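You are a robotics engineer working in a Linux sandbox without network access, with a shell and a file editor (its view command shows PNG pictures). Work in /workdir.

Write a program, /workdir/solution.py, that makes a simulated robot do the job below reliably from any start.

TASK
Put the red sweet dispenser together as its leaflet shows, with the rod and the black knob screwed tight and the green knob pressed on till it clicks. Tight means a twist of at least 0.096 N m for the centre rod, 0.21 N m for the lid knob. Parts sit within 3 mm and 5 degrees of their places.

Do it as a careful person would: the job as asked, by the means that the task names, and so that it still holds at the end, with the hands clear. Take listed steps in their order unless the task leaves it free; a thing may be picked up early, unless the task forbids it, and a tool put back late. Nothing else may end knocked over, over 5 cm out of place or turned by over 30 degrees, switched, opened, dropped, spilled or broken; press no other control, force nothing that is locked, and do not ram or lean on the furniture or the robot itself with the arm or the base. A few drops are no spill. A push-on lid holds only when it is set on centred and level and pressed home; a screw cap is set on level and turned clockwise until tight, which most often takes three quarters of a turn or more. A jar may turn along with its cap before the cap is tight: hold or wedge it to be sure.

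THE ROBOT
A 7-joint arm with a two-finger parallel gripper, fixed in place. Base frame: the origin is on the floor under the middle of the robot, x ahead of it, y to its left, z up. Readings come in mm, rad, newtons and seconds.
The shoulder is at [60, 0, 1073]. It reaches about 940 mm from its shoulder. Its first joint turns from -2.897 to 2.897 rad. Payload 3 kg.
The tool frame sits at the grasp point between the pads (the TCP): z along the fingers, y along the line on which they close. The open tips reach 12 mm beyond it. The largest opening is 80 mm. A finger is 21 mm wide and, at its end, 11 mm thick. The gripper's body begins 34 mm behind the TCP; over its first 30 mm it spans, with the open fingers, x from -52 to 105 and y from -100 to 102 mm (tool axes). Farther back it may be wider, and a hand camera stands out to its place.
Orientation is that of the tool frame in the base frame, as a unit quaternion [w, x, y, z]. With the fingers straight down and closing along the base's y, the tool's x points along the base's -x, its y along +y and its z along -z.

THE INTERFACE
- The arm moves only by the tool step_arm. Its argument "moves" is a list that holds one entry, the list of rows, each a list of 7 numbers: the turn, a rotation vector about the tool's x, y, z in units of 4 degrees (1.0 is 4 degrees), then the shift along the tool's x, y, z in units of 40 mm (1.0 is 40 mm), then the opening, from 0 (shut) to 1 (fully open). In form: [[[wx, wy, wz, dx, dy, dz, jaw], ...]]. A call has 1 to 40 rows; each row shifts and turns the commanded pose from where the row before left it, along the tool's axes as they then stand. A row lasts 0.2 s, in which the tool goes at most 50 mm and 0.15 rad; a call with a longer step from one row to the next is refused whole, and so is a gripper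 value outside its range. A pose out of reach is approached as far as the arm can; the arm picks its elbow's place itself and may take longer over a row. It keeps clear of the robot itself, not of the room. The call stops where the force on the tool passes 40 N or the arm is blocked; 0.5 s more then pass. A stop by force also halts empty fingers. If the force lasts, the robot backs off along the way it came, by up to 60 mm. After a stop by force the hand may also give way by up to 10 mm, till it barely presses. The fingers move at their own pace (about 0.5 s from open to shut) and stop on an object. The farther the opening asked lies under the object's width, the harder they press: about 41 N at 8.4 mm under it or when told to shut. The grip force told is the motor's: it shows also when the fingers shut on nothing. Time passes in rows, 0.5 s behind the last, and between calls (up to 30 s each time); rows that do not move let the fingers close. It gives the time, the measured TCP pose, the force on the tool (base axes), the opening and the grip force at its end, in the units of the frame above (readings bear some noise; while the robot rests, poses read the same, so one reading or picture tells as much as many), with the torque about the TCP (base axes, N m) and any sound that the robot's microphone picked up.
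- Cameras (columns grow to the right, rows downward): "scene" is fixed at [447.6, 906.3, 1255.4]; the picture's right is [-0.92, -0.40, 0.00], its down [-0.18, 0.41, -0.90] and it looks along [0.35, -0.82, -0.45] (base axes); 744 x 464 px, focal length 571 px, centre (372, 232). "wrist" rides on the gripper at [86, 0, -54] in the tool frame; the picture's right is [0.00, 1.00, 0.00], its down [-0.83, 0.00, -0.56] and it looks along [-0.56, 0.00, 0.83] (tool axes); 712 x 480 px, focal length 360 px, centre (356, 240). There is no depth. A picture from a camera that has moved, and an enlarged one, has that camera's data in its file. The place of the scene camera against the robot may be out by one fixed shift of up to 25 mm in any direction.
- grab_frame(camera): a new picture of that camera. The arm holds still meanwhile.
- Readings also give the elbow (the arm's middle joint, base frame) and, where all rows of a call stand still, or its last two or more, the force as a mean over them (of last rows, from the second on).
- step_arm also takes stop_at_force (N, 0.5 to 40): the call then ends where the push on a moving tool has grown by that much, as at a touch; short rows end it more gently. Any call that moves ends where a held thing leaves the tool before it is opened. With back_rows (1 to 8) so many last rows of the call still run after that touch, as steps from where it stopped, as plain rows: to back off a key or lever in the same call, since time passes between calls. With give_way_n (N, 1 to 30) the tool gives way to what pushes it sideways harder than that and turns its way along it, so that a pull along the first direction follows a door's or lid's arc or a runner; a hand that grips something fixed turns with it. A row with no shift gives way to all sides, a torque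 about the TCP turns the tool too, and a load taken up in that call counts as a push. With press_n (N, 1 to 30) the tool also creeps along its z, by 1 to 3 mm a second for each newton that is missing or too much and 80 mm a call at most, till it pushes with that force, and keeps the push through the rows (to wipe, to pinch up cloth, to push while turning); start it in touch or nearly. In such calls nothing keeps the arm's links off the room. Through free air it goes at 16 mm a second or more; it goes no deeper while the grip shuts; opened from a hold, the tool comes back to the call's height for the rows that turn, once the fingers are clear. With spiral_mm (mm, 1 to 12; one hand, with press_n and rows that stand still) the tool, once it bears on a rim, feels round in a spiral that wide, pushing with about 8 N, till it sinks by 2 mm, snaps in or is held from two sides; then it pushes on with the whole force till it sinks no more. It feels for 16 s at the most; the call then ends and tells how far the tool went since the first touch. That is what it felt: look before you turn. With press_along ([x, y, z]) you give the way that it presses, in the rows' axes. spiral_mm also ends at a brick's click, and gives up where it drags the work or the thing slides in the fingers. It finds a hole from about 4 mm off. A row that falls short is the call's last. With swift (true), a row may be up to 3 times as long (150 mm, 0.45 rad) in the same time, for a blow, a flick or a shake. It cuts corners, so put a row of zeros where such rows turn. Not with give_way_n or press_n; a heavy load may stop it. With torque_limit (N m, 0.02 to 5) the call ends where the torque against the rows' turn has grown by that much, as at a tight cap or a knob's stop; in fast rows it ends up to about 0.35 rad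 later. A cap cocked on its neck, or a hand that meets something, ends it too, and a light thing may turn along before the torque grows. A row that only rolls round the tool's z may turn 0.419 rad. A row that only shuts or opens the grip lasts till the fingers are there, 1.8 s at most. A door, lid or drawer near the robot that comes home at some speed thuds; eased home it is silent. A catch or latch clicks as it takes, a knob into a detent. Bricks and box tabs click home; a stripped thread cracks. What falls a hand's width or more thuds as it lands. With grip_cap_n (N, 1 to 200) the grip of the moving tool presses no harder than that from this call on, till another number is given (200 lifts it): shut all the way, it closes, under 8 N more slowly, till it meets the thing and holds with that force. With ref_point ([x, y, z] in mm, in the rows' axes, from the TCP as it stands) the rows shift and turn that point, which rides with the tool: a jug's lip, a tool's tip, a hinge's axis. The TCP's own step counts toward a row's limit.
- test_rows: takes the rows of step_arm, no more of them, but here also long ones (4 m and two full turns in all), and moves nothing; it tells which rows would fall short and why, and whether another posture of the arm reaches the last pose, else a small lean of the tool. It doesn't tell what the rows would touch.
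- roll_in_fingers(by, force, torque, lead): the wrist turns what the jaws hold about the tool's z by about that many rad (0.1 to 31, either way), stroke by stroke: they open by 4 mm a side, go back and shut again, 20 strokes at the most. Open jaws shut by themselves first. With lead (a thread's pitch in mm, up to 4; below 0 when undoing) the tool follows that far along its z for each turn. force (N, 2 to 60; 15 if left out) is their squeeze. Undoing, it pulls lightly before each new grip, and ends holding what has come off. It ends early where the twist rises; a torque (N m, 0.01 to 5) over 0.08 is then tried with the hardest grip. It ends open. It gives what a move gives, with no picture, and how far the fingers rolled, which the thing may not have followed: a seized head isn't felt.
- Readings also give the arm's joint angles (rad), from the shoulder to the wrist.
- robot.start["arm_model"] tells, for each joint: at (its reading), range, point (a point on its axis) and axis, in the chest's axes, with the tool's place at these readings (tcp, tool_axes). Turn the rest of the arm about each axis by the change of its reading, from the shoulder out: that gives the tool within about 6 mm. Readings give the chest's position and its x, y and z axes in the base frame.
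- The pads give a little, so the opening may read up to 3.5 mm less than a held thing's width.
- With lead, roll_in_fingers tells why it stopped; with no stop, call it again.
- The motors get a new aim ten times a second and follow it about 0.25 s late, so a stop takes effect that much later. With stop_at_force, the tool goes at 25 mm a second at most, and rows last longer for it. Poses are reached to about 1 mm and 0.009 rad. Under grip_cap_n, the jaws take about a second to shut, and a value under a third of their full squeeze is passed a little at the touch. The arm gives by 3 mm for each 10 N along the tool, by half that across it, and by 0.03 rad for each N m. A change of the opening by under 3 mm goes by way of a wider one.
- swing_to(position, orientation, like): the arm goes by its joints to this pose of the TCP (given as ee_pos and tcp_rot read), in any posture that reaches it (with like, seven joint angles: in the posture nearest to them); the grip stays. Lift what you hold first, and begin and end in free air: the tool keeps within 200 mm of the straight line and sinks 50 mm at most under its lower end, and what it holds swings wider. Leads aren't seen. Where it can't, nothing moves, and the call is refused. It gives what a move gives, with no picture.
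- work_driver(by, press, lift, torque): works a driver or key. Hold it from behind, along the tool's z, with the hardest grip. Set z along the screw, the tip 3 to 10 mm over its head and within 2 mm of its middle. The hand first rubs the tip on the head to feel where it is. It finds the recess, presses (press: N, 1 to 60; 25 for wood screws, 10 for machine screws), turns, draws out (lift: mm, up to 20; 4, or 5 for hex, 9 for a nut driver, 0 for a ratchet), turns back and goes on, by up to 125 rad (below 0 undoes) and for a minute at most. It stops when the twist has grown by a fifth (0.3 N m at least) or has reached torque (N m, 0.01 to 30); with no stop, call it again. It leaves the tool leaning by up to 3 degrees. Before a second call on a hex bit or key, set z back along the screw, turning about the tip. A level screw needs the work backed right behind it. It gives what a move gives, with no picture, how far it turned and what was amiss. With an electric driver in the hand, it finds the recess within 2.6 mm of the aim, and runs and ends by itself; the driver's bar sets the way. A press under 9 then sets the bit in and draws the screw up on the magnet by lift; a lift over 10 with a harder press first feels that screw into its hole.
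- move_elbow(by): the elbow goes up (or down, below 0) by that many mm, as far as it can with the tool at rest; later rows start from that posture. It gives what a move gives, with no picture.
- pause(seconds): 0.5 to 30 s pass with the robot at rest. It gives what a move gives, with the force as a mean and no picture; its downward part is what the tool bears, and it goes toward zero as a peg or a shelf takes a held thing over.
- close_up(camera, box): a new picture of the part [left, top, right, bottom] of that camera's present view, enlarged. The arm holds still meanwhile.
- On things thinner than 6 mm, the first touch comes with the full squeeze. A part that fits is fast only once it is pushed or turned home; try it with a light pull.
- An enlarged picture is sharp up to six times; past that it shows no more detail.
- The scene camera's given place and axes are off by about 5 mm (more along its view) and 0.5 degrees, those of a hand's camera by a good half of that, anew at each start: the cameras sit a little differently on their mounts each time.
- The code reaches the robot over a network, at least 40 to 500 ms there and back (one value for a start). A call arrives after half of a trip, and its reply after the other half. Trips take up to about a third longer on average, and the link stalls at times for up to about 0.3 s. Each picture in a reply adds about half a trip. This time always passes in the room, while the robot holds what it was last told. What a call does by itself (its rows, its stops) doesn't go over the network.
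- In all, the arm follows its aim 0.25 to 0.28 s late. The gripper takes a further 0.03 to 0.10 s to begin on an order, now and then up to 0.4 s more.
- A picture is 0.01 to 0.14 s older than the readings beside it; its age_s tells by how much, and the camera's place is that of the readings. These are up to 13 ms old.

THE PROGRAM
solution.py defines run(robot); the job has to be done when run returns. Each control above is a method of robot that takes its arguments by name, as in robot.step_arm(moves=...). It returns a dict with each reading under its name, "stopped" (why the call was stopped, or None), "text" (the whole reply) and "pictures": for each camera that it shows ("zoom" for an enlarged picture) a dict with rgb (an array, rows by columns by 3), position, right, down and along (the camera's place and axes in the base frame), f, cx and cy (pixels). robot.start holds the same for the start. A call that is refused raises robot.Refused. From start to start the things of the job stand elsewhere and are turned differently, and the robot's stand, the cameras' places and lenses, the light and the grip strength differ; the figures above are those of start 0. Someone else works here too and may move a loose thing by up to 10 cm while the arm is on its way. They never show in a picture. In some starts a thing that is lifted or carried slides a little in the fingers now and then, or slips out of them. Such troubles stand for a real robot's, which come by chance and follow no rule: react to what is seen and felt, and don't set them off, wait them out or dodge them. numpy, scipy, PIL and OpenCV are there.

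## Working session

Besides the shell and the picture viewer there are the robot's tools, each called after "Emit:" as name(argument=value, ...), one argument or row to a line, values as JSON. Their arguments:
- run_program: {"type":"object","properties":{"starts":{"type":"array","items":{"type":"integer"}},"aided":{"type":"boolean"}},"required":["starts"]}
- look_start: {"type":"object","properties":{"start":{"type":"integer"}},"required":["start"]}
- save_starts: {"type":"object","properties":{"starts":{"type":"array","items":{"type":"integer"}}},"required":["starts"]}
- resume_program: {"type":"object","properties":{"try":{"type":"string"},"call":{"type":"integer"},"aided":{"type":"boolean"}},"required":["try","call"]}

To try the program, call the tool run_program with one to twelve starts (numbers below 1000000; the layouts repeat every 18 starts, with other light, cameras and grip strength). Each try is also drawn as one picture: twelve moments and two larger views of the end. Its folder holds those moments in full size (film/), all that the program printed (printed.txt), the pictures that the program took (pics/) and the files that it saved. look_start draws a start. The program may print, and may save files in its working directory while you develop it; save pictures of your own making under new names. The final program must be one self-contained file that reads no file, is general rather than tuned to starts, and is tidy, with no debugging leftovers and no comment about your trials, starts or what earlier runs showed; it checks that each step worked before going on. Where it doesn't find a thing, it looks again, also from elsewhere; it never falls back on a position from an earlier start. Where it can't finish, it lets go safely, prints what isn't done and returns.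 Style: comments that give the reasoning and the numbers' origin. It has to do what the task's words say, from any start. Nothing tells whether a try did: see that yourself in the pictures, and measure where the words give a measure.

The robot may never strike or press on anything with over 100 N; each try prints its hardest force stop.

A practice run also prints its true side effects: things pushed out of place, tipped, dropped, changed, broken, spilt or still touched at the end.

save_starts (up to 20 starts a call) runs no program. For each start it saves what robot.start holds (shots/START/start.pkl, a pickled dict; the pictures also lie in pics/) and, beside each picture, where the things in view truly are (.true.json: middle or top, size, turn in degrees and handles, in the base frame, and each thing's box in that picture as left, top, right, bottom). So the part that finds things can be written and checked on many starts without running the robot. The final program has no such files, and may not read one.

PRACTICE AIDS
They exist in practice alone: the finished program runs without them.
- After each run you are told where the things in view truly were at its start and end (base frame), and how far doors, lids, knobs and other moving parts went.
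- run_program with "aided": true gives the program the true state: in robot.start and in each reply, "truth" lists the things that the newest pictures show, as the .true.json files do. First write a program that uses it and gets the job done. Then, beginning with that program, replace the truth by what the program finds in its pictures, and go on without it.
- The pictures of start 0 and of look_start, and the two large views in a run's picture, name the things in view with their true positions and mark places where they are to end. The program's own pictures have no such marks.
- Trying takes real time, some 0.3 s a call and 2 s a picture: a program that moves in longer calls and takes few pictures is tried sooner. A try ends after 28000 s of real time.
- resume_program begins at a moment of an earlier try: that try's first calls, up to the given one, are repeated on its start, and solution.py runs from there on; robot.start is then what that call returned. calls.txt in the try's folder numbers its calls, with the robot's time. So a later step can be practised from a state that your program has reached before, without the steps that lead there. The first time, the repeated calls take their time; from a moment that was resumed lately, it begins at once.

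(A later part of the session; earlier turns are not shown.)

```bash
cd /workdir && cat src/c_arm.py src/d_plan.py
```

```text
# ---------------------------------------------------------------- moving

def partway(a, b, share):
    return shift(*(b[:3, 3] - a[:3, 3]) * share) @ a @ turn(*rotvec(inverse(a) @ b) * share)


def between(a, b, step, turn_step):
    """Poses on the straight way from a to b, without a."""
    count = max(1, int(np.ceil(max(apart(a, b) / step,
                                   length(rotvec(inverse(a) @ b)) / turn_step))))
    return [partway(a, b, k / count) for k in range(1, count + 1)]


class Arm:
    """The robot's controls in terms of poses.

    Rows go on from the commanded pose, which the robot doesn't tell. The tool
    sticks up to 1 mm to either side of it, so `aim` averages the readings.
    """

    def __init__(self, robot):
        self.robot = robot
        self.error = np.zeros(6)        # of the hand camera on its mount
        self.offset = np.zeros(3)       # of the pose readings against the camera's places
        self.heard = ""
        self.take(robot.start)
        self.jaw = 0.0 if robot.start["grip_force"] > 5 else min(self.width / 80, 1.0)

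    def take(self, reply, goal=None):
        """Notes a reply; goal is the commanded pose where that is known."""
        w, x, y, z = reply["tcp_rot"]
        self.pose = frame(reply["ee_pos"] + self.offset,
                          Rotation.from_quat([x, y, z, w]).as_matrix())
        self.reply, self.width = reply, reply["grip_width"]
        self.force = np.array(reply.get("mean force", reply["force"]))
        self.heard += "".join(text for text in reply["text"].splitlines() if text.startswith("heard"))
        if goal is None:
            self.aim, self.samples = self.pose, 0
        else:
            self.samples += 1
            self.aim = partway(goal, self.pose, max(1 / self.samples, 0.25))
        return reply

    def rows(self, poses):
        changes = [inverse(a) @ b for a, b in zip([self.aim] + poses, poses)]
        return [np.r_[rotvec(c) / (4 * DEG), c[:3, 3] / 40, self.jaw].tolist() for c in changes]

    def follow(self, poses, step=40.0, turn_step=0.13, rest=0, **options):
        """Goes through these poses, then rests for some rows; tells whether it got there."""
        poses = [p for a, b in zip([self.aim] + poses, poses) for p in between(a, b, step, turn_step)]
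        poses += poses[-1:] * rest
        while poses:
            now, poses = poses[:40], poses[40:]
            reply = self.robot.step_arm(moves=[self.rows(now)], **options)
            whole = not reply["stopped"] and "out of reach" not in reply["text"]
            self.take(reply, now[-1] if whole and "press_n" not in options else None)
            if not whole:
                return False
        return True

    def swing_to(self, pose, joints):
        """Goes to the pose by the joints, into the posture nearest to the given one."""
        x, y, z, w = Rotation.from_matrix(pose[:3, :3]).as_quat()
        reply = self.robot.swing_to(position=(pose[:3, 3] - self.offset).tolist(),
                                    orientation=[w, x, y, z], like=joints.tolist())
        self.take(reply, None if reply["stopped"] else pose)
        return not reply["stopped"]

    def grip(self, opening):
        self.jaw = float(np.clip(opening / 80, 0, 1))
        self.follow([self.aim])

    def look(self, point=None, radius=0.0):
        """A picture of the hand camera, enlarged to the ball round point if there is one."""
        if point is None:
            picture = self.robot.grab_frame(camera="wrist")["pictures"]["wrist"]
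        else:
            lens = self.robot.start["pictures"]["wrist"]
            size = np.array(lens["rgb"].shape[1::-1])
            *across, depth = carry(inverse(self.pose @ MOUNT @ nudge(self.error)), point)
            scale = lens["f"] / max(depth, 1)
            half = size / 2 * np.clip(2 * radius * scale / size[1], 1 / 6, 1)
            middle = np.clip(np.array(across) * scale + size / 2, half, size - half)
            box = np.rint(np.r_[middle - half, middle + half]).astype(int).tolist()
            picture = self.robot.close_up(camera="wrist", box=box)["pictures"]["zoom"]
        view = View(picture, self.error, self.width)
        # Everything is measured by the camera, so its idea of the tool's place counts.
        change = view.tool[:3, 3] - self.pose[:3, 3]
        self.offset, self.aim, self.pose = self.offset + change, shift(*change) @ self.aim, view.tool
        return view


# ---------------------------------------------------------------- planning

SHOULDER = np.array([60.0, 0.0, 1073.0])
# From the arm model of robot.start: shoulder to elbow, elbow to wrist, the
# wrist's offset from the tool's axis, and the TCP's distance from that offset.
UPPER_ARM, FOREARM, WRIST_OFFSET, HAND_LENGTH = 326.6, 392.8, 88.0, 207.0
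ROLL_LIMITS = (-3.648, 2.077)       # the last joint; 0 has the camera on the robot's side
ROLL_MIDDLE = sum(ROLL_LIMITS) / 2


def dot(a, b):
    return (a * b).sum(-1, keepdims=True)


def posture(poses):
    """For tool poses: elbow, wrist, skew, last joint's angle, and strain.

    The elbow is taken to stay up. The wrist's place depends on the forearm's
    direction, and that on the wrist's place; a few rounds settle both. Skew is
    the sideways lean of a nearly straight wrist, for which the forearm has to
    spin. Strain is 1 at the end of the arm's range and 0 a safe margin before it.
    """
    x, z = poses[:, :3, 0], poses[:, :3, 2]
    wrist = flange = poses[:, :3, 3] - HAND_LENGTH * z
    for _ in range(4):
        span = length(wrist - SHOULDER)[:, None]
        out = unit((wrist - SHOULDER) * (1, 1, 0))
        rise = np.arcsin((wrist - SHOULDER)[:, 2:] / span)
        lift, drop = (np.arccos(np.clip((a * a + span * span - b * b) / (2 * a * span), -1, 1))
                      for a, b in ((UPPER_ARM, FOREARM), (FOREARM, UPPER_ARM)))
        elbow = SHOULDER + UPPER_ARM * (out * np.cos(rise + lift) + UP * np.sin(rise + lift))
        pitch = rise - drop - 12.1 * DEG        # the forearm is cranked at the elbow
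        side = np.cross(UP, out)
        hinge = np.cross(out * np.cos(pitch) + UP * np.sin(pitch), z)
        bend = dot(hinge, side)
        # With a straight wrist the hinge is undefined, and the elbow gives way instead.
        offset = unit(np.cross(z, hinge * np.tanh(bend / 0.1) + 0.05 * side))
        wrist = flange - WRIST_OFFSET * offset
    roll = np.arctan2(dot(np.cross(x, offset), z), -dot(x, offset))[:, 0]
    roll = ROLL_MIDDLE + wrap(roll - ROLL_MIDDLE)
    strain = 1 - np.min([(UPPER_ARM + FOREARM - span[:, 0]) / 11, (span[:, 0] - 200) / 40,
                         (bend[:, 0] + 0.55) / 0.15, (roll - ROLL_LIMITS[0]) / 0.25,
                         (ROLL_LIMITS[1] - roll) / 0.25], 0)
    return elbow, wrist, (abs(dot(z, side)) * (bend < 0.2))[:, 0], roll, strain


def joints(pose):
    """About the joint angles of the elbow-up posture; 14.6 and 26.7 degrees are the links' cranks."""
    elbow, wrist, _, roll, _ = (values[0] for values in posture(pose[None]))
    out, upper = unit((wrist - SHOULDER) * (1, 1, 0)), unit(elbow - SHOULDER)
    lift = np.arctan2(upper @ out, upper[2]) - 14.6 * DEG
    bend = np.arccos(upper @ unit(wrist - elbow)) + 26.7 * DEG
    lean = np.arctan2(pose[:3, 2] @ out, -pose[2, 2])
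    return np.array([bearing(wrist), lift, 0, bend, 0, np.pi - lift - bend - lean, roll])


def skin(low, high, step, gap):
    """Points on the faces of a box, each with the gap that it has to keep."""
    axes = [np.linspace(a, b, int(np.ceil((b - a) / step)) + 1) for a, b in zip(low, high)]
    points = np.stack(np.meshgrid(*axes), -1).reshape(-1, 3)
    points = points[((points == low) | (points == high)).any(1)]
    return np.c_[points, np.full(len(points), gap)]


# The hand in the tool frame, from the data sheet, pictures and touch: its body, the camera and the
# plug on its side as boxes; then as balls the body's round bulge, the camera's bracket and the last links.
HAND = np.vstack(
    [skin((-32, -102, -97), (32, 102, -37), 17, 3), skin((79, -14, -82), (109, 14, -49), 16, 3),
     skin((-32, -104, -150), (32, 104, -100), 35, 8),
     [(0, -53, -84, 55), (0, -27, -84, 54), (0, 0, -86, 54), (0, 27, -81, 54), (0, 53, -76, 55)],
     [(x, 0, -100 + 0.4 * (x - 30), 22) for x in (45, 60, 75)],
     [(42, -42, -125, 42), (0, 0, -125, 55), (0, 0, -150, 60), (0, 0, -180, 65), (0, 0, -215, 68),
      (0, 0, -250, 68)]])
# The forearm as balls: share of the way from wrist to elbow, offset to the left, radius.
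# Near the wrist it runs as a plate on the left side.
FOREARM_BALLS = np.array([(t, 0, 75) for t in np.linspace(0, 1, 8)] + [(t, 80, 55) for t in (0, 0.12, 0.24, 0.36)])
# One finger from its pad's face outward: the tip, and the stem, which is twice as thick.
FINGER = np.vstack([skin((-10.5, 0, -3), (10.5, 12, 11), 11, 0), skin((-10.5, 4, -25), (10.5, 24, -3), 11, 0)])


def hand_points(opening):
    """The hand with its fingers at this opening."""
    finger = FINGER + (0, opening / 2, 0, 0)
    return np.vstack([HAND, finger, finger * (1, -1, 1, 1)])


def clearance(poses, points, obstacles, most_strain=0.0):
    """For each tool pose, how near (mm) the points on the tool and the forearm come to anything.

    Out of reach counts as infinitely deep inside.
    """
    poses = np.array(poses)
    elbow, wrist, _, _, strain = posture(poses)
    nearest, reached = np.full(len(poses), -np.inf), strain < most_strain
    poses, elbow, wrist = poses[reached], elbow[reached, None], wrist[reached, None]
    placed = points[:, :3] @ poses[:, :3, :3].transpose(0, 2, 1) + poses[:, None, :3, 3]
    left = unit(np.cross(poses[:, None, :3, 3] - wrist, poses[:, None, :3, 2]))
    placed = np.hstack([placed, wrist + FOREARM_BALLS[:, :1] * (elbow - wrist) + FOREARM_BALLS[:, 1:2] * left])
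    gaps = np.r_[points[:, 3], FOREARM_BALLS[:, 2]]
    nearest[reached] = np.min([(shape.distance(carry(inverse(pose), placed)) - gaps).min(1)
                               for shape, pose in obstacles], 0)
    return nearest


def bearing(point):
    return np.arctan2(point[1] - SHOULDER[1], point[0] - SHOULDER[0])


def polar(pose):
    """Bearing, radius and height about the shoulder, and yaw (unwrapped), pitch and roll."""
    point = pose[:3, 3]
    yaw, pitch, roll = Rotation.from_matrix((pose @ DOWN)[:3, :3]).as_euler("ZYX")
    yaw = wrap(yaw - bearing(point) + ROLL_MIDDLE) - ROLL_MIDDLE
    return np.array([bearing(point), length((point - SHOULDER)[:2]), point[2], yaw, pitch, roll])


def unpolar(values):
    angle, radius, height, yaw, pitch, roll = values
    return (shift(*SHOULDER[:2]) @ turn(z=angle) @ shift(radius, 0, height) @ turn(z=yaw)
            @ turn(y=pitch) @ turn(x=roll) @ DOWN)


def hops(corners):
    """The way through these polar corners as short hops, each a list of poses 20 mm apart.

    A hop by the joints bulges by about 6 mm over 130 mm of reach or height, and
    hardly at all in bearing and yaw.
    """
    found = []
    for p, q in zip(corners, corners[1:]):
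        count = int(np.ceil(length((q - p) * (150, 1, 1, 50, 250, 250)) / 130))
        steps = int(np.ceil(length((q - p) * (max(p[1], q[1]), 1, 1, 170, 250, 250)) / 20 / max(count, 1)))
        found += [[unpolar(p + (q - p) * (k + (i + 1) / steps) / count) for i in range(steps)]
                  for k in range(count)]
    return found


ROOM = 20.0     # the air that the hand keeps round itself where it can


def strain_allowed(pose):
    """On the way a part of the margin may be used up, and as much as the arm uses already."""
    return max(posture(pose[None])[4][0], 0) + 0.3


def open_route(start, goal, points, obstacles):
    """Hops from start to goal, each with its least clearance, or None.

    The way is as low as the things below allow. Going round the shoulder keeps
    it in reach and the last joint inside its range.
    """
    a, b = polar(start), polar(goal)
    ways = [[a, b]]
    for rise, radius in itertools.product((0, 30, 60, 100, 150, 220), (1e3, 680, 560, 440)):
        ups = [np.r_[p[:2], max(a[2], b[2]) + rise, p[3:]] for p in (a, b)]
        ins = [np.r_[p[0], min(p[1], radius), p[2:]] for p in ups]
        ways += [[a, ups[0], *ins, ups[1], b], [a, *ins, b]][:1 + (radius < max(a[1], b[1]))]
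    # Where a lean would fold the wrist too far on the way, the hand goes upright in between.
    ways += [[a, *(p * (1, 1, 1, 1, 0, 0) for p in way[1:-1]), b] for way in ways[1:]]
    strain = strain_allowed(start)
    at_ends = clearance([start, goal], points, obstacles, strain)[:, None]
    best, best_shortfall = None, np.inf
    for way in map(hops, ways if np.isfinite(at_ends).all() else []):
        if not way:
            return []
        poses = np.vstack(way)
        # Near the two ends there can't be more room than they have themselves.
        away = np.array([length(poses[:, :3, 3] - end[:3, 3]) for end in (start, goal)])
        wanted = (at_ends - 2 + 0.2 * away).min(0).clip(max=ROOM)
        needed = (at_ends.clip(0, 3) - 4 + 0.04 * away + (at_ends + 0.3 * away).clip(max=0)).min(0).clip(max=3)
        found = clearance(poses, points, obstacles, strain)
        shortfall = (wanted - found).max()
        if shortfall < best_shortfall and (found > needed).all():
            least = np.minimum(found, np.r_[at_ends[0], found[:-1]])
            least = np.minimum.reduceat(least, np.cumsum([0] + [len(hop) for hop in way[:-1]]))
            best, best_shortfall = list(zip(way, least)), shortfall
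            if shortfall <= 0:
                break
    return best


def way_out(pose, points, obstacles):
    """Small shifts from a cramped pose to one with room: each frees the hand most, or lifts it."""
    steps = np.array([s for s in itertools.product((-6, 0, 6), (-6, 0, 6), (0, 6)) if any(s)])
    strain = strain_allowed(pose)
    poses, room = [pose], clearance([pose], points, obstacles, strain)[0]
    while room < ROOM and len(poses) < 40:
        onward = [shift(*step) @ poses[-1] for step in steps]
        found = clearance(onward, points, obstacles, strain)
        k = np.argmax(found + 0.1 * steps[:, 2])
        if found[k] < min(room, 2) - 0.2:
            break
        poses.append(onward[k])
        room = found[k]
    return poses


def route(start, goal, points, obstacles):
    """As open_route; where that finds none, the hand first works free of what hems in its ends."""
    way = open_route(start, goal, points, obstacles)
    if way is None:
        out, back = (way_out(end, points, obstacles) for end in (start, goal))
        way = open_route(out[-1], back[-1], points, obstacles)
        if way is not None:
            return [(out, 0)] + way + [(back[::-1], 0)]
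    return way
```

```bash
cd /workdir && cat src/e_scene.py
```

```text
# ---------------------------------------------------------------- knowing where things are

TABLE_HEIGHT = 740.0    # a usual table; only the first guess, the pictures give the true height
BOARD_TOP = 12.0
FREE = np.array([4, 4, 4, 6, 6, 4])     # spreads for fit


class Part:
    """A part of the dispenser.

    width: the thickness of what the fingers grip; floor: the height on the part
    that their tips stay above; wall: the radius of the wall, if that is gripped.
    seat: its foot's place on the dispenser; entry: the height at which its foot
    first meets the dispenser. thread: the height at which its thread catches;
    torque: what it is screwed to. sure: the lowest match that counts as seeing it.
    """

    def __init__(self, name, shape, width, floor, seat, entry, wall=0.0, thread=0.0, torque=0.0,
                 sure=0.6):
        self.name, self.shape, self.width, self.floor, self.wall = name, shape, width, floor, wall
        self.seat, self.entry, self.sure = shift(*seat), entry, sure
        self.thread, self.torque = thread, torque


ROD_TOP = 231.5
# Seats and entries were felt with the parts themselves. The gear and the drum are held high, so
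# that the palm clears the rim and the rod. The torques are a quarter or more over what is asked.
PARTS = [
    Part("gear", GEAR, 24, 7, (0, 0, 66), STUD_TOP),
    Part("wheel", WHEEL, 36, 15, (0, 0, 71), STUD_TOP),
    Part("guard", GUARD, 48, 3, (0, 0, 87.5), STUD_TOP),
    Part("rod", ROD, 18, 84, (0, 0, 104), STUD_TOP, thread=111, torque=0.14, sure=0.45),
    Part("drum", DRUM, 3, 95, (0, 0, 95.5), 104, wall=52.4, sure=0.45),
    Part("lid", LID, 39, 10, (0, 0, 200), ROD_TOP),
    Part("black knob", BLACK_KNOB, 30, 2, (0, 0, 224), ROD_TOP, thread=227.5, torque=0.27, sure=0.5),
    Part("green knob", GREEN_KNOB, 34, 4, (*PIN, 60), 71.5, sure=0.5),
    Part("cup", CUP, 54, 15, (*TRAY_RING, 8), 12.4),
]


def spins(step, span=360):
    return [turn(z=a * DEG) for a in np.arange(-span / 2, span / 2 + (span < 360), step)]


def settled(shape, attitude):
    """The thing, turned like this, on a level surface with its middle above the origin."""
    low = carry(attitude, shape.hull - shape.middle)[:, 2].min()
    return shift(z=-low) @ attitude @ shift(*-shape.middle)


def flipped(shape, pose):
    """The pose with the thing's ends swapped."""
    return pose @ shift(*2 * shape.middle) @ turn(y=np.pi)


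@cache
def rests(shape):
    """How a thing can rest: upright, on its side unless it is flat, and on its head."""
    side = min((settled(shape, turn(y=a * DEG)) for a in range(80, 101)),
               key=lambda pose: carry(pose, shape.middle)[2])
    tall = 2 * shape.middle[2] > shape.hull[:, 0].max()
    return [np.eye(4)] + [side] * bool(tall) + [flipped(shape, np.eye(4))] * (shape not in (ROD, DRUM))


def nearest_rest(shape, pose, surface):
    """The pose into which the thing would settle on a surface at this height."""
    rest = min(rests(shape), key=lambda r: abs(tilt(r) - tilt(pose)))
    spin = np.arctan2(pose[1, 2], pose[0, 2]) if tilt(rest) else heading(pose)
    return shift(*carry(pose, shape.middle)[:2], surface) @ turn(z=spin) @ rest


def turns_of(shape, rest):
    """The turns about the vertical that look different: 3 mm at the thing's ends apart, or 20 degrees."""
    if shape is GUARD:
        return spins(20)
    if shape is BOARD:
        return spins(6, 180)
    return spins(min(6 / shape.middle[2] / DEG, 20)) if abs(rest[2, 2]) < 0.3 else [np.eye(4)]


def spread(shape, sizes):
    """Only the guard and the board show how they are turned about their axis."""
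    return sizes * np.r_[np.ones(5), shape in (GUARD, BOARD)]


def sliding(pose):
    """Spreads for fit that let a thing at this pose only slide and spin on a level surface."""
    plumb = np.arange(3) == abs(pose[2, :3]).argmax()
    return np.r_[3 * ~plumb, 4 * plumb]


def overview(angle):
    """A drawn-in tool pose at this bearing, 85 mm above the finished dispenser."""
    return unpolar([angle, 400, TABLE_HEIGHT + 330, 0, 0, 0])


class Scene:
    """What is known of the table and the things on it, and the ways of looking at them."""

    def __init__(self, arm):
        self.arm = arm
        self.places = {}        # shape: pose, for all that isn't in the hand or in the dispenser
        self.fitted = []        # the parts that are in their places
        self.load = None        # (shape, pose in the tool frame) of what the hand holds
        self.mirages = []       # (shape, pose) where a close look showed nothing

    @property
    def site(self):
        return self.places[BASE]

    def things(self, *but):
        known = list(self.places.items()) + [(p.shape, self.site @ p.seat) for p in self.fitted]
        return [thing for thing in known if thing[0] not in but]

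    def hiders(self, *but):
        held = [(self.load[0], self.arm.pose @ self.load[1])] if self.load else []
        return self.things(TABLE, *but) + [h for h in held if h[0] not in but]

    def bulk(self):
        """Points on the hand and on what it holds."""
        points = hand_points(max(self.arm.width, 80 * self.arm.jaw))
        if self.load:
            hull = carry(self.load[1], self.load[0].hull)
            points = np.vstack([points, np.c_[hull, np.zeros(len(hull))]])
        return points

    def go(self, goal):
        """Moves through free air."""
        way = route(self.arm.aim, goal, self.bulk(), self.things())
        if way is None:
            raise Setback("there is no free way")
        for poses, room in way:
            # Rows run straight, but let the elbow wander till a joint meets its end.
            # So where there is room the arm goes by its joints, into a known posture.
            try:
                arrived = room > 15 and self.arm.swing_to(poses[-1], joints(poses[-1]))
            except self.arm.robot.Refused:
                LOG("  swing refused", polar(poses[-1]))
                room = 0
            if room <= 15:
                # Where it is tight the hand feels its way; 8 N would shift the dispenser.
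                arrived = self.arm.follow(poses, 45, 0.14, rest=1, stop_at_force=6)
            if not arrived:
                raise Setback(self.arm.reply["stopped"] or "the arm fell short")

    # ---- where to look from

    def vantages(self, targets, distances):
        """Tool poses with 25 mm of air that have one of the targets just above the fingers."""
        poses = np.array([shift(*target) @ hand(bearing(target) + yaw * DEG, lean * DEG)
                          @ shift(*-carry(MOUNT, (0, -0.1 * distance, distance)))
                          for target in targets for distance in distances
                          for yaw in (-70, -35, 0, 35, 70) for lean in (-25, -12, 0, 15)])
        points = self.bulk() if self.load else hand_points(80)
        return poses[clearance(poses, points, self.things()) > 25]

    def look_from(self, vantage, *ball):
        """A picture from there, past open fingers unless they hold something."""
        self.go(vantage)
        if not self.load and self.arm.jaw < 1:
            self.arm.grip(80)
        return self.arm.look(*ball)

    def sees(self, tool, points, *but):
        x, y, depth = carry(inverse(tool @ MOUNT), points).T
        framed = (abs(x) < 0.9 * depth) & (y > -0.6 * depth) & (y < 0.25 * depth)
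        return framed & unhidden(points, carry(tool, MOUNT[:3, 3]), self.things(TABLE, *but))

    def effort(self, poses):
        """The way to these poses in mm, with a turn of 1 rad taken as 100 mm."""
        here = polar(self.arm.aim)
        return np.array([length((polar(p) - here) * (600, 1, 1, 100, 100, 100)) for p in poses])

    def over_table(self, points, margin=0.0):
        return (abs(carry(inverse(self.places[TABLE]), points)[..., :2]) < TABLE.boxes[0, 1, :2] - margin).all(-1)

    def table_spots(self, step):
        """Points on the free part of the table, as far as the arm reaches."""
        spots = self.places[TABLE][:3, 3] + grid(510, step)
        spots = spots[self.over_table(spots) & (length(spots - SHOULDER) < 980)]
        for shape in (BASE, LEAFLET):
            if shape in self.places:
                spots = spots[shape.distance(carry(inverse(self.places[shape]), spots + 5 * UP)) > 8]
        return spots

    def survey(self):
        """Pictures that between them show nearly every spot of the table twice."""
        spots = self.table_spots(40) + 10 * UP
        targets = self.table_spots(170)
        poses = self.vantages(targets + np.random.uniform(-40, 40, targets.shape) * (1, 1, 0),
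                              (300, 420))
        seen = np.array([self.sees(p, spots) & (length(spots - carry(p, MOUNT[:3, 3])) < 520)
                         for p in poses])
        wanted, views = np.where(seen.any(0), 3.0, 0), []
        while len(views) < 6 and (seen @ wanted).max() > 0.06 * len(spots):
            k = np.argmax(seen @ wanted * (1 - self.effort(poses) / 2500))
            views.append(self.look_from(poses[k]))
            wanted[seen[k]] = np.where(wanted[seen[k]] > 1, 1, 0)
            seen[length(poses[:, :3, 3] - poses[k, :3, 3]) < 100] = False
        return views

    def look_at(self, shape, pose, others=(), margin=None, distance=230):
        """A picture from where the thing shows best, and from another side than the other views.

        With a margin (mm) it is enlarged to the thing and that much round it.
        """
        middle = carry(pose, shape.middle)
        points = carry(pose, shape.hull[thinned(len(shape.hull), 40)])
        poses = self.vantages([middle], (distance + shape.radius / 2, 1.4 * distance))
        if not len(poses):
            raise Setback("there is no place to look from")
        rays = np.array([carry(p, MOUNT[:3, 3]) for p in poses]) - middle
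        merit = (np.array([self.sees(p, points, shape).mean() for p in poses])
                 - self.effort(poses) / 2500 - length(rays) / 800)
        for view in others:
            merit += np.minimum(length(unit(rays) - unit(view.eye - middle)), 0.5)
        return self.look_from(poses[merit.argmax()], *([middle, shape.radius + margin] if margin else []))

    # ---- the dispenser and the furniture

    def reddest(self, views):
        """Where a column of the dispenser's size would be red in all views."""
        column = Shape(colour="red", core=[arc(r, z) for r in (25, 50) for z in (15, 45, 75, 95)])
        spots = (*SHOULDER[:2], TABLE_HEIGHT) + grid(900, 12)
        spots = spots[length((spots - SHOULDER)[:, :2]) < 900]
        return spots[np.prod([colour_share(column, np.eye(4), [view], spots, most=80)
                              for view in views], 0).argmax()]

    def find_dispenser(self):
        """Finds the dispenser from a high, drawn-in pose; returns the picture."""
        self.places = {TABLE: shift(600, 0, TABLE_HEIGHT + 140)}    # stands for all that is unknown
        scene = [View(self.arm.robot.start["pictures"]["scene"], np.zeros(6))]
        first = bearing(self.reddest(scene))
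        for angle in [first, first, 0.0, 0.8, -0.8]:
            view = self.look_from(overview(angle))
            poses = [shift(*self.reddest(scene + [view]))]
            score, site = best_match(BASE, [poses[0] @ s for s in spins(5)], [view], grid(42, 3), 2)
            if score > 0.55:
                self.places = {BASE: fit(BASE, site, [view], sliding(site), windows=(4, 3, 2, 2))}
                return view
            scene = []
        raise Setback("the dispenser isn't to be seen")

    def find_furniture(self, views):
        """The dispenser faces the table's front, and the leaflet stands somewhere behind it."""
        table = self.site
        # Lines on the floor look like the table's front edge, so the nearest clear edge counts.
        for ahead in range(100, -151, -50):
            score, pose = best_match(TABLE_FRONT, [self.site @ s for s in spins(1, 40)], views,
                                     np.arange(ahead, ahead + 51, 3)[:, None] * self.site[:3, 0], 4)
            if score > 0.7:
                table = fit(TABLE_FRONT, pose, views, np.array([6, 0, 0, 0, 0, 2]), windows=(6, 4, 3))
                break
        table = best_match(TABLE_SIDES, [table], views,
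                           np.arange(-300, 301, 6)[:, None] * table[:3, 1], 4)[1]
        table = fit(TABLE_SIDES, table, views, np.array([0, 6, 0, 0, 0, 0]), windows=(5, 4, 3))
        self.places[TABLE] = self.places[SHELVING] = table
        cards = [table @ shift(100, 0, 5) @ s @ turn(y=LEAFLET_LEAN) for s in spins(2, 40)]
        score, card = best_match(LEAFLET, cards, views, grid(200, 6), 4)
        if score > 0.6:
            self.places[LEAFLET] = fit(LEAFLET, card, views, FREE / 2, windows=(6, 4, 3))

    def measure_dispenser(self):
        """Close pictures from five sides give its pose and the camera's offset on the hand."""
        views = []
        for yaw, lean, back, height in [(0, -20, 30, 220), (85, 0, 0, 140), (0, 0, 0, 140),
                                        (-85, 0, 0, 140), (0, 25, 0, 160)]:
            goal = (shift(*self.site[:3, 3]) @ turn(z=bearing(self.site[:3, 3]))
                    @ shift(-back, 0, height) @ hand(yaw * DEG, lean * DEG))
            if clearance([goal], hand_points(80), self.things())[0] > 10:
                views.append(self.look_from(goal))
                if len(views) == 1:
                    self.places[BASE] = best_match(BASE, [self.site @ s for s in spins(2, 16)],
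                                                   views, grid(15, 1.5), 1)[1]
        for _ in range(2):
            self.places[BASE] = calibrate(self.site, views)
        scores = [match(BASE, self.site, [view], slack=0.5)[0] for view in views]
        LOG("calibrated", show(self.site), self.arm.error[:3], self.arm.error[3:] / DEG, np.array(scores))
        SNAP(self, "calibrated", None, views, self.site)
        if len(views) < 4 or min(scores) < 0.6:
            raise Setback("the pictures of the dispenser don't agree")
        self.places[TABLE][2, 3] = self.site[2, 3]
        return views

    def firm_parts(self):
        """The base and the fitted parts that have under 0.5 mm of play, as one shape; what hides it."""
        layers = [(BASE, 0)] + [(p.shape, p.seat[2, 3]) for p in self.fitted
                                if p.shape in (ROD, DRUM, LID, BLACK_KNOB)]
        return stacked(layers), self.hiders(*(shape for shape, _ in layers))

    def track_dispenser(self, views):
        """Follows the dispenser, which stands loose, through small pushes.

        Tells whether it is still about there. A glance past a held part can
        tell that, but its many like rims make any wider search there unsafe.
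        """
        shape, hiders = self.firm_parts()
        seen = fit(shape, self.site, views, np.array([2, 2, 0, 0, 0, 1]), hiders)
        before, after = (match(shape, pose, views, slack=0.4, hiders=hiders, most=1200, least=0.03)[0]
                         for pose in (self.site, seen))
        LOG("  site %.2f %.2f" % (before, after), show(inverse(self.site) @ seen)[[0, 1, 5]])
        if after > max(before + 0.04, 0.65):
            self.places[BASE] = seen
        return max(before, after) > 0.62

    def recover_dispenser(self):
        """Measures the dispenser anew from two sides, wherever within 110 mm it is now."""
        views, site = [], self.site
        for _ in range(2):
            views.append(self.look_at(self.firm_parts()[0], site, views, distance=280))
            shape, hiders = self.firm_parts()
            for reach, step, turns in [(111, 3, spins(4, 96)), (5, 0.7, spins(1, 6))]:
                site = best_match(shape, [site @ s for s in turns], views, grid(reach, step),
                                  0.7 * step, hiders, 500)[1]
            site = fit(shape, site, views, np.array([2, 2, 0, 0, 0, 1]), hiders)
            old, new = (match(shape, pose, views, slack=0.5, hiders=hiders, most=1200, least=0.1)[0]
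                        for pose in (self.site, site))
            LOG("  site anew %.2f %.2f" % (old, new), show(inverse(self.site) @ site)[[0, 1, 5]])
            if new > max(old + 0.02, 0.62):
                self.places[BASE] = site
            site = self.site
        SNAP(self, "anew", None, views, site)

    # ---- loose things

    def is_possible(self, shape, pose):
        """Whether the thing would rest on the table or on something there, and not inside it."""
        hull = carry(pose, shape.hull)
        gap = min(other.distance(carry(inverse(place), hull)).min() for other, place in self.things(shape))
        return -5 < gap < BOARD_TOP + 3 and self.over_table(carry(pose, shape.middle))

    def candidates(self, shape, views, ways, near=None):
        """(match, pose) of the likeliest places where the thing rests in one of these ways, best first."""
        spots = self.table_spots(8)
        if near is not None:
            spots = spots[length((spots - carry(near, shape.middle))[:, :2]) < 125]
        rough = []
        for rest in ways:
            attitudes = [t @ rest for t in turns_of(shape, rest)]
            found = search(shape, attitudes, views, spots)
            if shape not in (BOARD, DRUM) and BOARD in self.places:
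                on_board = spots[BOARD.distance(carry(inverse(self.places[BOARD]), spots)) < 1]
                found = search(shape, attitudes, views, on_board + BOARD_TOP * UP)[:3] + found
            rough += [(pose, len(attitudes)) for pose in found if self.is_possible(shape, pose)][:7]
        found, hiders = [], self.hiders(shape)
        for pose, count in rough:
            middle = shift(*carry(pose, shape.middle))
            turns = spins(90 / count, 360 / count) if count > 1 else [np.eye(4)]
            pose = best_match(shape, [middle @ t @ inverse(middle) @ pose for t in turns], views,
                              grid(7.5, 1.5), 1.2, hiders)[1]
            pose = fit(shape, pose, views, spread(shape, sliding(pose)), hiders, (2.5, 2, 1.5))
            # What shows in only one of many pictures is doubtful, and so is what has misled before.
            score = match(shape, pose, views, slack=1.2, hiders=hiders, least=len(views) / 4)[0]
            score -= 0.15 * sum(other is shape and apart(place, pose) < 25 for other, place in self.mirages)
            if self.is_possible(shape, pose):
                found.append((score, pose))
        return sorted(found, key=lambda f: -f[0])

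    def likeliest(self, shape, views, near=None, toppled=False):
        """(match, pose) of the best candidate. Where it may have toppled, that has to fit better than standing."""
        found = self.candidates(shape, views, rests(shape)[:1], near)
        if toppled and not (found and found[0][0] > 0.85):
            found += [(score - 0.04, pose) for score, pose in self.candidates(shape, views, rests(shape)[1:], near)]
        LOG("  likeliest", NAMES[shape], [(round(s, 2), show(inverse(self.site) @ p)[:3].round().tolist(), round(tilt(p) / DEG)) for s, p in sorted(found, key=lambda f: -f[0])[:3]])
        return max(found, key=lambda f: f[0], default=(0.0, None))

    def note_all(self, views, lost=None):
        """Notes every loose thing anew. Those with a colour come first: they can't be mistaken."""
        loose = [BOARD] + [p.shape for p in PARTS if p not in self.fitted]
        self.places = {shape: pose for shape, pose in self.places.items() if shape not in loose}
        for shape in sorted(loose, key=lambda s: (s is lost, s.colour is None, s is BLACK_KNOB)):
            score, pose = self.likeliest(shape, views, toppled=shape is lost)
            if score > 0.35:
                self.places[shape] = pose

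    def rest_pose(self, shape, pose, views):
        """The match and pose of a free fit; a thing that rests level on something is held to that."""
        hiders = self.hiders(shape)
        pose = fit(shape, pose, views, spread(shape, FREE), hiders, (3, 2, 1.5, 1, 0.8, 0.6))
        LOG("  free", show(inverse(self.site) @ pose))
        for surface in self.site[2, 3] + np.array([0, BOARD_TOP]):
            rest = nearest_rest(shape, pose, surface)
            if (abs(tilt(rest) - tilt(pose)) < 6 * DEG
                    and length(carry(rest, shape.middle) - carry(pose, shape.middle)) < 3):
                pose = fit(shape, rest, views, spread(shape, sliding(rest)), hiders)
        return match(shape, pose, views, slack=0.7, hiders=hiders)[0] * self.is_possible(shape, pose), pose

    def any_attitude(self, shape, pose, views):
        """The best match near pose with the thing's axis pointing any way."""
        middle = carry(pose, shape.middle)
        axes = [turn(z=a) @ turn(y=slant) for slant in np.arange(0, 181, 15) * DEG
                for a in np.linspace(0, 2 * np.pi, max(1, int(24 * np.sin(slant))), endpoint=False)]
        shifts = np.vstack([grid(12, 3) + z * UP for z in range(-6, 16, 3)])
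        poses = [shift(*middle) @ axis @ shift(*-shape.middle) for axis in axes]
        return self.rest_pose(shape, best_match(shape, poses, views, shifts, 2, self.hiders(shape), 60)[1], views)

    def right_way_round(self, shape, pose, views):
        """The drum's two ends are alike."""
        if shape in (DRUM, BLACK_KNOB, GREEN_KNOB) and pose[2, 2] < 0:
            return flipped(shape, pose)
        return pose

    def inspect(self, part):
        """Measures the part from two sides; tells whether it was found near its last place."""
        shape, pose = part.shape, self.places[part.shape]
        views = [self.look_at(shape, pose)]
        stayed = match(shape, pose, views, grid(4, 1), 1.2, self.hiders(shape)).max()
        score, elsewhere = self.likeliest(shape, views, pose, toppled=stayed < part.sure + 0.15)
        if score > stayed + 0.1:
            pose = self.places[shape] = elsewhere
        views.append(self.look_at(shape, pose, views, margin=25))
        pose = best_match(shape, [pose], views, grid(8, 1), 1.0, self.hiders(shape))[1]
        score, pose = self.rest_pose(shape, pose, views)
        if score < part.sure + 0.2 or tilt(pose) > 0:
            other = self.any_attitude(shape, pose, views)
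            score, pose = other if other[0] > score + 0.03 else (score, pose)
        pose = self.right_way_round(shape, pose, views)
        SNAP(self, "inspect", part, views, pose)
        LOG("inspect", part.name, round(stayed, 2), round(score, 2), show(inverse(self.site) @ pose)[:3], round(tilt(pose) / DEG), TRUE(part, pose))
        if score > part.sure:
            self.places[shape] = pose
        else:
            self.mirages.append((shape, self.places[shape]))
        return score > part.sure

    def locate(self, part):
        """The part's pose, from close by; where it isn't found there, the whole table is searched."""
        for attempt in range(4):
            if attempt:
                self.note_all(self.survey(), lost=part.shape)
            for _ in range(2):
                with suppress(Setback):     # the place may be one that the camera can't get at
                    if part.shape in self.places and self.inspect(part):
                        return self.places[part.shape]
        raise Setback("it isn't to be seen")
```

```bash
cd /workdir && sed -n 1,300p src/f_job.py
```

```text
# ---------------------------------------------------------------- the job

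PITCH = 1.25        # both threads are M8
FINGER_ROOM = 9.0   # between each open finger and the part on the way down
HOVER = 50.0        # above the grip: the fingertips are then clear of the tallest stud
CRAMPED = 2.5       # the cost of a grip with only a few mm round both fingers and hand
GIVE = 0.3          # mm for each N along the tool, from the data sheet


def raised(tools, by):
    """Tool poses moved upward, but square to the closing line so that the fingers pass the part."""
    tools = np.array(tools)
    closing = tools[..., :3, 1]
    tools[..., :3, 3] += by * unit(UP - closing * closing[..., 2:])
    return tools


class Job(Scene):
    """Picks the parts up one by one and puts them in their places."""

    def __init__(self, arm):
        super().__init__(arm)
        self.missed = []        # tool poses of grips that didn't work
        self.moved = []         # the parts that have been stood aside

    # ---- choosing grips

    def awkwardness(self, poses, opening, obstacles, rises, least=0.5):
        """For tool poses and those above them: 0 with room all round, infinite where they don't fit."""
        poses = np.array(poses)
        points = hand_points(opening)
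        body, fingers = points[:len(HAND)], points[len(HAND):]
        around = [o for o in obstacles if o[0] is not TABLE]
        _, _, skew, roll, _ = posture(poses)
        cost = 0.1 * abs(roll) + 4 * skew
        for rise in rises:
            live = np.flatnonzero(np.isfinite(cost))
            if not len(live):
                break
            above = raised(poses[live], rise)
            rooms = np.array([clearance(above, body, obstacles), clearance(above, fingers, around),
                              clearance(above, fingers, [(TABLE, self.places[TABLE])])])
            cramped = (1 - rooms[:2] / [[20], [8]]).clip(0).sum(0) / len(rises)
            cost[live] += np.where(rooms.min(0) > least, 2 * cramped, np.inf)
        return cost

    def best_seating(self, part, grip, least=0.5):
        """(cost, pose, room for a clockwise stroke) of the part's best turn in its seat."""
        seats = [self.site @ part.seat @ s for s in ([np.eye(4)] if part.shape is GUARD else spins(10))]
        cost = self.awkwardness(np.array(seats) @ grip, part.width + 8, self.things(part.shape),
                                (0, part.entry - part.seat[2, 3] + 8, HOVER, HOVER + 25), least)
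        strokes = np.cumprod([np.roll(np.isfinite(cost), k) for k in range(1, 31)], 0).sum(0) * 10 * DEG
        if part.torque:
            # A screw may be let go only once it has caught, so its first stroke should be long.
            cost = np.where(strokes > 2, cost + 0.5 * (300 * DEG - strokes), np.inf)
        return cost.min(), seats[cost.argmin()], strokes[cost.argmin()]

    def best_parking(self, part, grip, least=0.5):
        """(cost, pose) for putting the part on a free spot of the table near the dispenser.

        It may be let go at under half the slant at which it would tip over. The
        hand can't turn it by more than a right angle at a time, so where it can't be
        stood up it is laid on its side, top towards the robot, to be gripped from there.
        """
        shape, spots = part.shape, self.table_spots(40)
        radius = shape.hull[:, 0].max()
        room = np.min([other.distance(carry(inverse(place), spots + 5 * UP))
                       for other, place in self.things(TABLE, shape)], 0) - shape.radius
        merit = np.where(self.over_table(spots, 90) & (room > 0),
                         room.clip(max=70) - 0.1 * length(spots - self.site[:3, 3]), -1e3)
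        slants = list(np.arange(0, 0.45 * np.arctan2(radius, shape.middle[2]), 12 * DEG))
        for slant in slants + [90 * DEG, 102 * DEG] * (shape in (ROD, BLACK_KNOB, GREEN_KNOB, CUP, DRUM)):
            attitudes = [shift(z=2 * (slant > 1)) @ settled(shape, turn(*side * slant * grip[:3, 1]))
                         for side in {np.sign(slant), -np.sign(slant)}]
            stands = np.array([shift(*spots[k]) @ s @ attitude for k in np.argsort(-merit)[:6]
                               for s in spins(30) for attitude in attitudes])
            cost = 5 * slant + self.awkwardness(stands @ grip, part.width + 8, self.things(shape), (0, HOVER), least)
            cost += (slant > 1) * dot(stands[:, :2, 2], unit(stands[:, :2, 3] - SHOULDER[:2]))[:, 0]
            if np.isfinite(cost.min()):
                break
        return cost.min(), stands[cost.argmin()]

    def grip_at(self, part, pose, yaw, lean, roll=0.0, offset=(0, 0, 0)):
        """A tool pose on the part. It leans about the line on which the fingers close.

        A round grip allows any such lean. The drum's axis is kept on the side
        where the hand bulges less, and a rod that lies is held near its middle.
        """
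        if tilt(pose) > 135 * DEG:
            pose = flipped(part.shape, pose)
        floor = ROD.middle[2] - 12 if part.shape is ROD and tilt(pose) > 45 * DEG else part.floor
        height = floor + 1.5 + 11.5 * np.cos(lean) + 10.5 * abs(np.sin(lean))
        tool = pose @ turn(z=yaw) @ shift(*offset) @ shift(0, part.wall, height) @ hand(0, lean) @ turn(x=roll)
        # On a part that lies, the fingertips are drawn back from the table, by 8 mm at most.
        lowest = tool[2, 3] + 11.5 * tool[2, 2] - 10.5 * abs(tool[2, 0])
        return shift(z=np.clip(self.site[2, 3] + 2 - lowest, 0, 8)) @ tool

    def regret(self, tools):
        """The cost of trying again what has failed."""
        return np.array([2.0 * sum(apart(tool, old) < 20 and length(rotvec(inverse(tool) @ old)) < 0.4
                                   for old in self.missed) for tool in tools])

    def choose_grip(self, part, pose, ending):
        """(cost, tool pose) of the grip that best suits both where the part is and where it goes."""
        # A screw is started by turning the hand round it, which needs a nearly upright hand.
        screwing = part.torque and ending == self.best_seating
        best = (np.inf, None)
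        for lean in sorted(np.arange(-90, 91, 5) * DEG, key=abs):
            leaning = abs(lean) * (5 if screwing else 1.5)
            if leaning > best[0] or abs(lean) > tilt(pose) + (11 if screwing else 61) * DEG:
                break
            tools = [self.grip_at(part, pose, yaw, lean) for yaw in np.arange(0, 360, 10) * DEG]
            cost = leaning + self.regret(tools) + self.awkwardness(
                tools, part.width + 2 * FINGER_ROOM, self.things(part.shape), (0, 20, HOVER))
            # Only the guard isn't round, so that it matters where round it the grip is.
            for k in np.argsort(cost)[:len(cost) if part.shape is GUARD else 1]:
                if cost[k] < best[0]:
                    total = cost[k] + ending(part, inverse(pose) @ tools[k])[0]
                    best = min(best, (total, tools[k]), key=lambda b: b[0])
        LOG("grip", part.name, ending.__name__, round(best[0], 2), best[1] is not None and polar(best[1]) / (DEG, 1, 1, DEG, DEG, DEG))
        return best

    def cramped_grip(self, part, pose):
        """(tool pose, opening) for a part that is hemmed in: a search for the grip with most room.

        A low part may be gripped high, a little askew, and off centre, so that the
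        closing fingers drag it along; 7 mm of it stay between the pads.
        """
        low = part.shape.middle[2] < 20
        spare = min(2 * part.shape.middle[2] - part.floor - 8.5, 9)
        # Yaw, lean, roll, and the offsets along the pads, along the closing line and upward.
        limits = np.array([np.inf, 45 * DEG + np.arcsin(length(pose[:2, 2]).clip(max=1)), 15 * DEG * low, 5, min(18, 36 - part.width / 2) * low, spare])
        obstacles = [(other, place) for other, place in self.things(part.shape, TABLE)
                     if other.distance(carry(inverse(place), pose[:3, 3])) < 250]
        random = np.random.default_rng(len(self.missed))

        def opening(x):
            return part.width + 2 * abs(x[4]) + 8 + 20 * abs(x[2])

        def rated(x):
            x = x.clip(-limits, limits)
            x[5] = np.clip(x[5], 0, max(spare - part.width / 2 * abs(x[2]), 0))
            tool, points = self.grip_at(part, pose, *x[:3], x[3:]), hand_points(opening(x))
            room = min(clearance([raised(tool, rise) for rise in (0, 20, HOVER)], points, obstacles).min(),
                       clearance([tool], points, [(TABLE, self.places[TABLE])])[0] + 3)
            return min(room, 8) - length(x[2:] * (4, 0.1, 0.04, 0.1)) - self.regret([tool])[0], room, x, tool

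        sizes = np.r_[np.pi, limits[1:]]
        found = [rated(random.uniform(-1, 1, 6) * sizes) for _ in range(600)]
        for scale in (0.3, 0.25, 0.2, 0.15, 0.1, 0.07):
            found = sorted(found, key=lambda f: -f[0])[:20]
            found += [rated(f[2] + scale * random.normal(size=6) * sizes * (0.2, 0.5, 1, 1, 1, 1))
                      for f in found for _ in range(10)]
        _, room, x, tool = max(found, key=lambda f: f[0])
        LOG("cramped", part.name, round(room, 1), x / (DEG, DEG, DEG, 1, 1, 1), polar(tool) / (DEG, 1, 1, DEG, DEG, DEG))
        if room < -1:
            raise Setback("no grip suits it")
        return tool, opening(x)

    # ---- holding

    def holds(self, part):
        """The pads give by up to 3.5 mm; shut on nothing they read 0."""
        return max(part.width - 4.5, 0.8) < self.arm.width < part.width + 3

    def last_look(self, part):
        """Where the part is now, in case it was moved while the arm was on its way."""
        shape, pose, hiders = part.shape, self.places[part.shape], self.hiders(part.shape)
        views = [self.arm.look(carry(pose, shape.middle), shape.radius + 15)]
        if unhidden(carry(pose, shape.hull), views[0].eye, hiders).mean() < 0.5:
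            LOG("last look hidden")
            return pose
        seen = best_match(shape, [pose], views, grid(6, 0.5), 0.5, hiders)[1]
        seen = fit(shape, seen, views, spread(shape, sliding(seen) / 2), hiders, (1, 0.8, 0.6, 0.6))
        score = match(shape, seen, views, slack=0.6, hiders=hiders)[0]
        SNAP(self, "last look", part, views, seen)
        LOG("last look", round(score, 2), show(inverse(pose) @ seen)[[0, 1, 5]], TRUE(part, seen))
        if score < part.sure:
            raise Setback("it isn't where it was")
        return seen

    def take_hold(self, part, tool, opening=None):
        """Grips the part with the tool at this pose."""
        arm, shape = self.arm, part.shape
        grip = inverse(self.places[shape]) @ tool
        self.missed.append(tool)        # until it has worked
        self.go(raised(tool, HOVER))
        pose = self.places[shape] = self.last_look(part)
        arm.grip(opening or part.width + 2 * FINGER_ROOM)
        arm.follow([raised(pose @ grip, 25), pose @ grip], 4, stop_at_force=5)
        if apart(arm.pose, pose @ grip) > 3:
            LOG("  met", show(inverse(pose @ grip) @ arm.pose), arm.force)
            raise Setback("the fingers met something")
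        arm.grip(0)
        LOG("gripped", arm.width, arm.reply["grip_force"], arm.force, show(inverse(pose @ grip) @ arm.pose))
        if not self.holds(part):
            raise Setback("the fingers didn't shut on it")
        self.missed.pop()
        # The pads square and centre what they grip.
        held = inverse(arm.pose) @ pose
        point = carry(held, grip[2, 3] * UP)
        squared = swing(held[:3, 2], unit(held[:3, 2] * (1, 0, 1)))
        self.load = (shape, shift(point[0], -part.wall, point[2]) @ squared @ shift(*-point) @ held)
        del self.places[shape]
        self.check_load(part, lifted=False)

    def lift(self, part, height):
        """Tells whether the part came up. None weighs 3 N, and 11 N would lift the dispenser."""
        start = self.arm.aim
        free = self.move(part, [shift(z=height) @ start], 4, stop_at_force=6)
        if not free:
            self.move(part, [start], 2, stop_at_force=6)
        return free

    def check_load(self, part, lifted=True):
        """Looks whether the part has slid in the fingers; returns the picture."""
        arm, shape = self.arm, part.shape
        if not self.holds(part):
            raise Setback("it slipped out of the fingers")
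        pose, hiders = arm.pose @ self.load[1], self.hiders(shape, BASE, *(p.shape for p in self.fitted))
        view = arm.look(carry(pose, shape.middle), shape.radius + 60)
        pose = arm.pose @ self.load[1]
        SNAP(self, "load", part, [view], pose)
        # Between two pads it can only shift along them and pivot, and mostly it just sinks.
        # One picture shows depth poorly, so the wider a guess is, the better it has to fit.
        shifts = grid(15, 1, arm.pose[:3, 0], arm.pose[:3, 2])
        sunk = -np.arange(16)[:, None] * UP
        pivots = [arm.pose @ turn(y=a * DEG) @ self.load[1] for a in range(-30, 31, 2)]
        guesses = [(0.07, [pose], sunk[:1]), (0.13, [pose], shifts[lifted | (abs(shifts[:, 2]) < 1.5)])]
        if lifted:
            guesses += [(0.08, [pose], sunk), (0.13, pivots, sunk), (0.18, pivots, shifts)]
        best = max(match(shape, pose, [view], slack=0.4, hiders=hiders)[0], part.sure - 0.1)
        scores, was = [best], self.load[1]
        for handicap, poses, tried in guesses:
            guess = best_match(shape, poses, [view], tried, 0.6, hiders)[1]
            for _ in range(2):
                guess = fit(shape, guess, [view], spread(shape, FREE / 2), hiders, (1.5, 1.2, 1, 0.8, 0.6))
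            score = match(shape, guess, [view], slack=0.4, hiders=hiders)[0]
            if score - handicap > best:
                best, self.load = score - handicap, (shape, inverse(arm.pose) @ guess)
            scores.append(score)
        LOG("  in hand", np.array(scores), show(self.load[1] @ inverse(was)).round(1), TRUE(part, arm.pose @ self.load[1], arm.pose), "SLID" * int(was is not self.load[1]))
        return view

    def release(self, part):
        """Opens just enough for the narrow well, and draws the hand up."""
        arm = self.arm
        if self.load:
            self.places[part.shape], self.load = arm.pose @ self.load[1], None
        if arm.width < part.width + 5:
            arm.grip(part.width + 8)
        arm.follow([raised(arm.aim, HOVER)], 5, stop_at_force=8)
        if clearance([arm.aim], hand_points(80), self.things(), np.inf)[0] > 0:
            arm.grip(80)

    def set_down(self, part):
        """Puts the held part on the table, to be gripped anew."""
        self.check_load(part)
        grip = inverse(self.load[1])
        cost, stand = self.best_parking(part, grip, least=-1.5)
        if not np.isfinite(cost):
            raise Setback("there is no place to put it down")
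        self.go(shift(z=30) @ stand @ grip)
        self.check_load(part)
        self.move(part, [shift(z=5) @ stand @ inverse(self.load[1])], 4, stop_at_force=4)
        self.move(part, [shift(z=-10) @ self.arm.aim], 0.8, stop_at_force=2.5)
        LOG("  set down", show(inverse(self.site) @ self.arm.pose @ self.load[1]), self.arm.force)
        self.ease(part)
        self.release(part)
        self.places[part.shape] = nearest_rest(part.shape, stand, self.site[2, 3])

    # ---- putting in

    def foot(self):
        """The held part's foot, in the dispenser's frame."""
        return carry(inverse(self.site) @ self.arm.pose, self.load[1][:3, 3])

    def move(self, part, poses, *steps, **options):
        """Follows poses with the part in the hand; tells whether nothing stopped it."""
        whole = self.arm.follow(poses, *steps, **options)
        if not self.holds(part):
            raise Setback("it slipped out of the fingers")
        return whole

    def bring(self, part):
        """Holds the part just over its seat, level and centred; returns the room for a stroke."""
        # The cup waits a little in front of its place, clear of the chute.
        hover = shift(*(-6 if part.shape is CUP else 0) * self.site[:3, 0]
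                      + (part.entry - part.seat[2, 3] + 18) * UP)
        doubted = False
        for _ in range(6):
            held, site = self.load[1], self.site
            # The hand's model has margins of 1 mm and more, which a slide may use up.
            cost, seat, stroke = self.best_seating(part, inverse(held), least=-1)
            if not np.isfinite(cost):
                raise Setback("it can't be put in as it is held")
            self.go(hover @ seat @ inverse(held))
            if not self.track_dispenser([self.check_load(part)]) and not doubted:
                self.recover_dispenser()
                doubted = True
```

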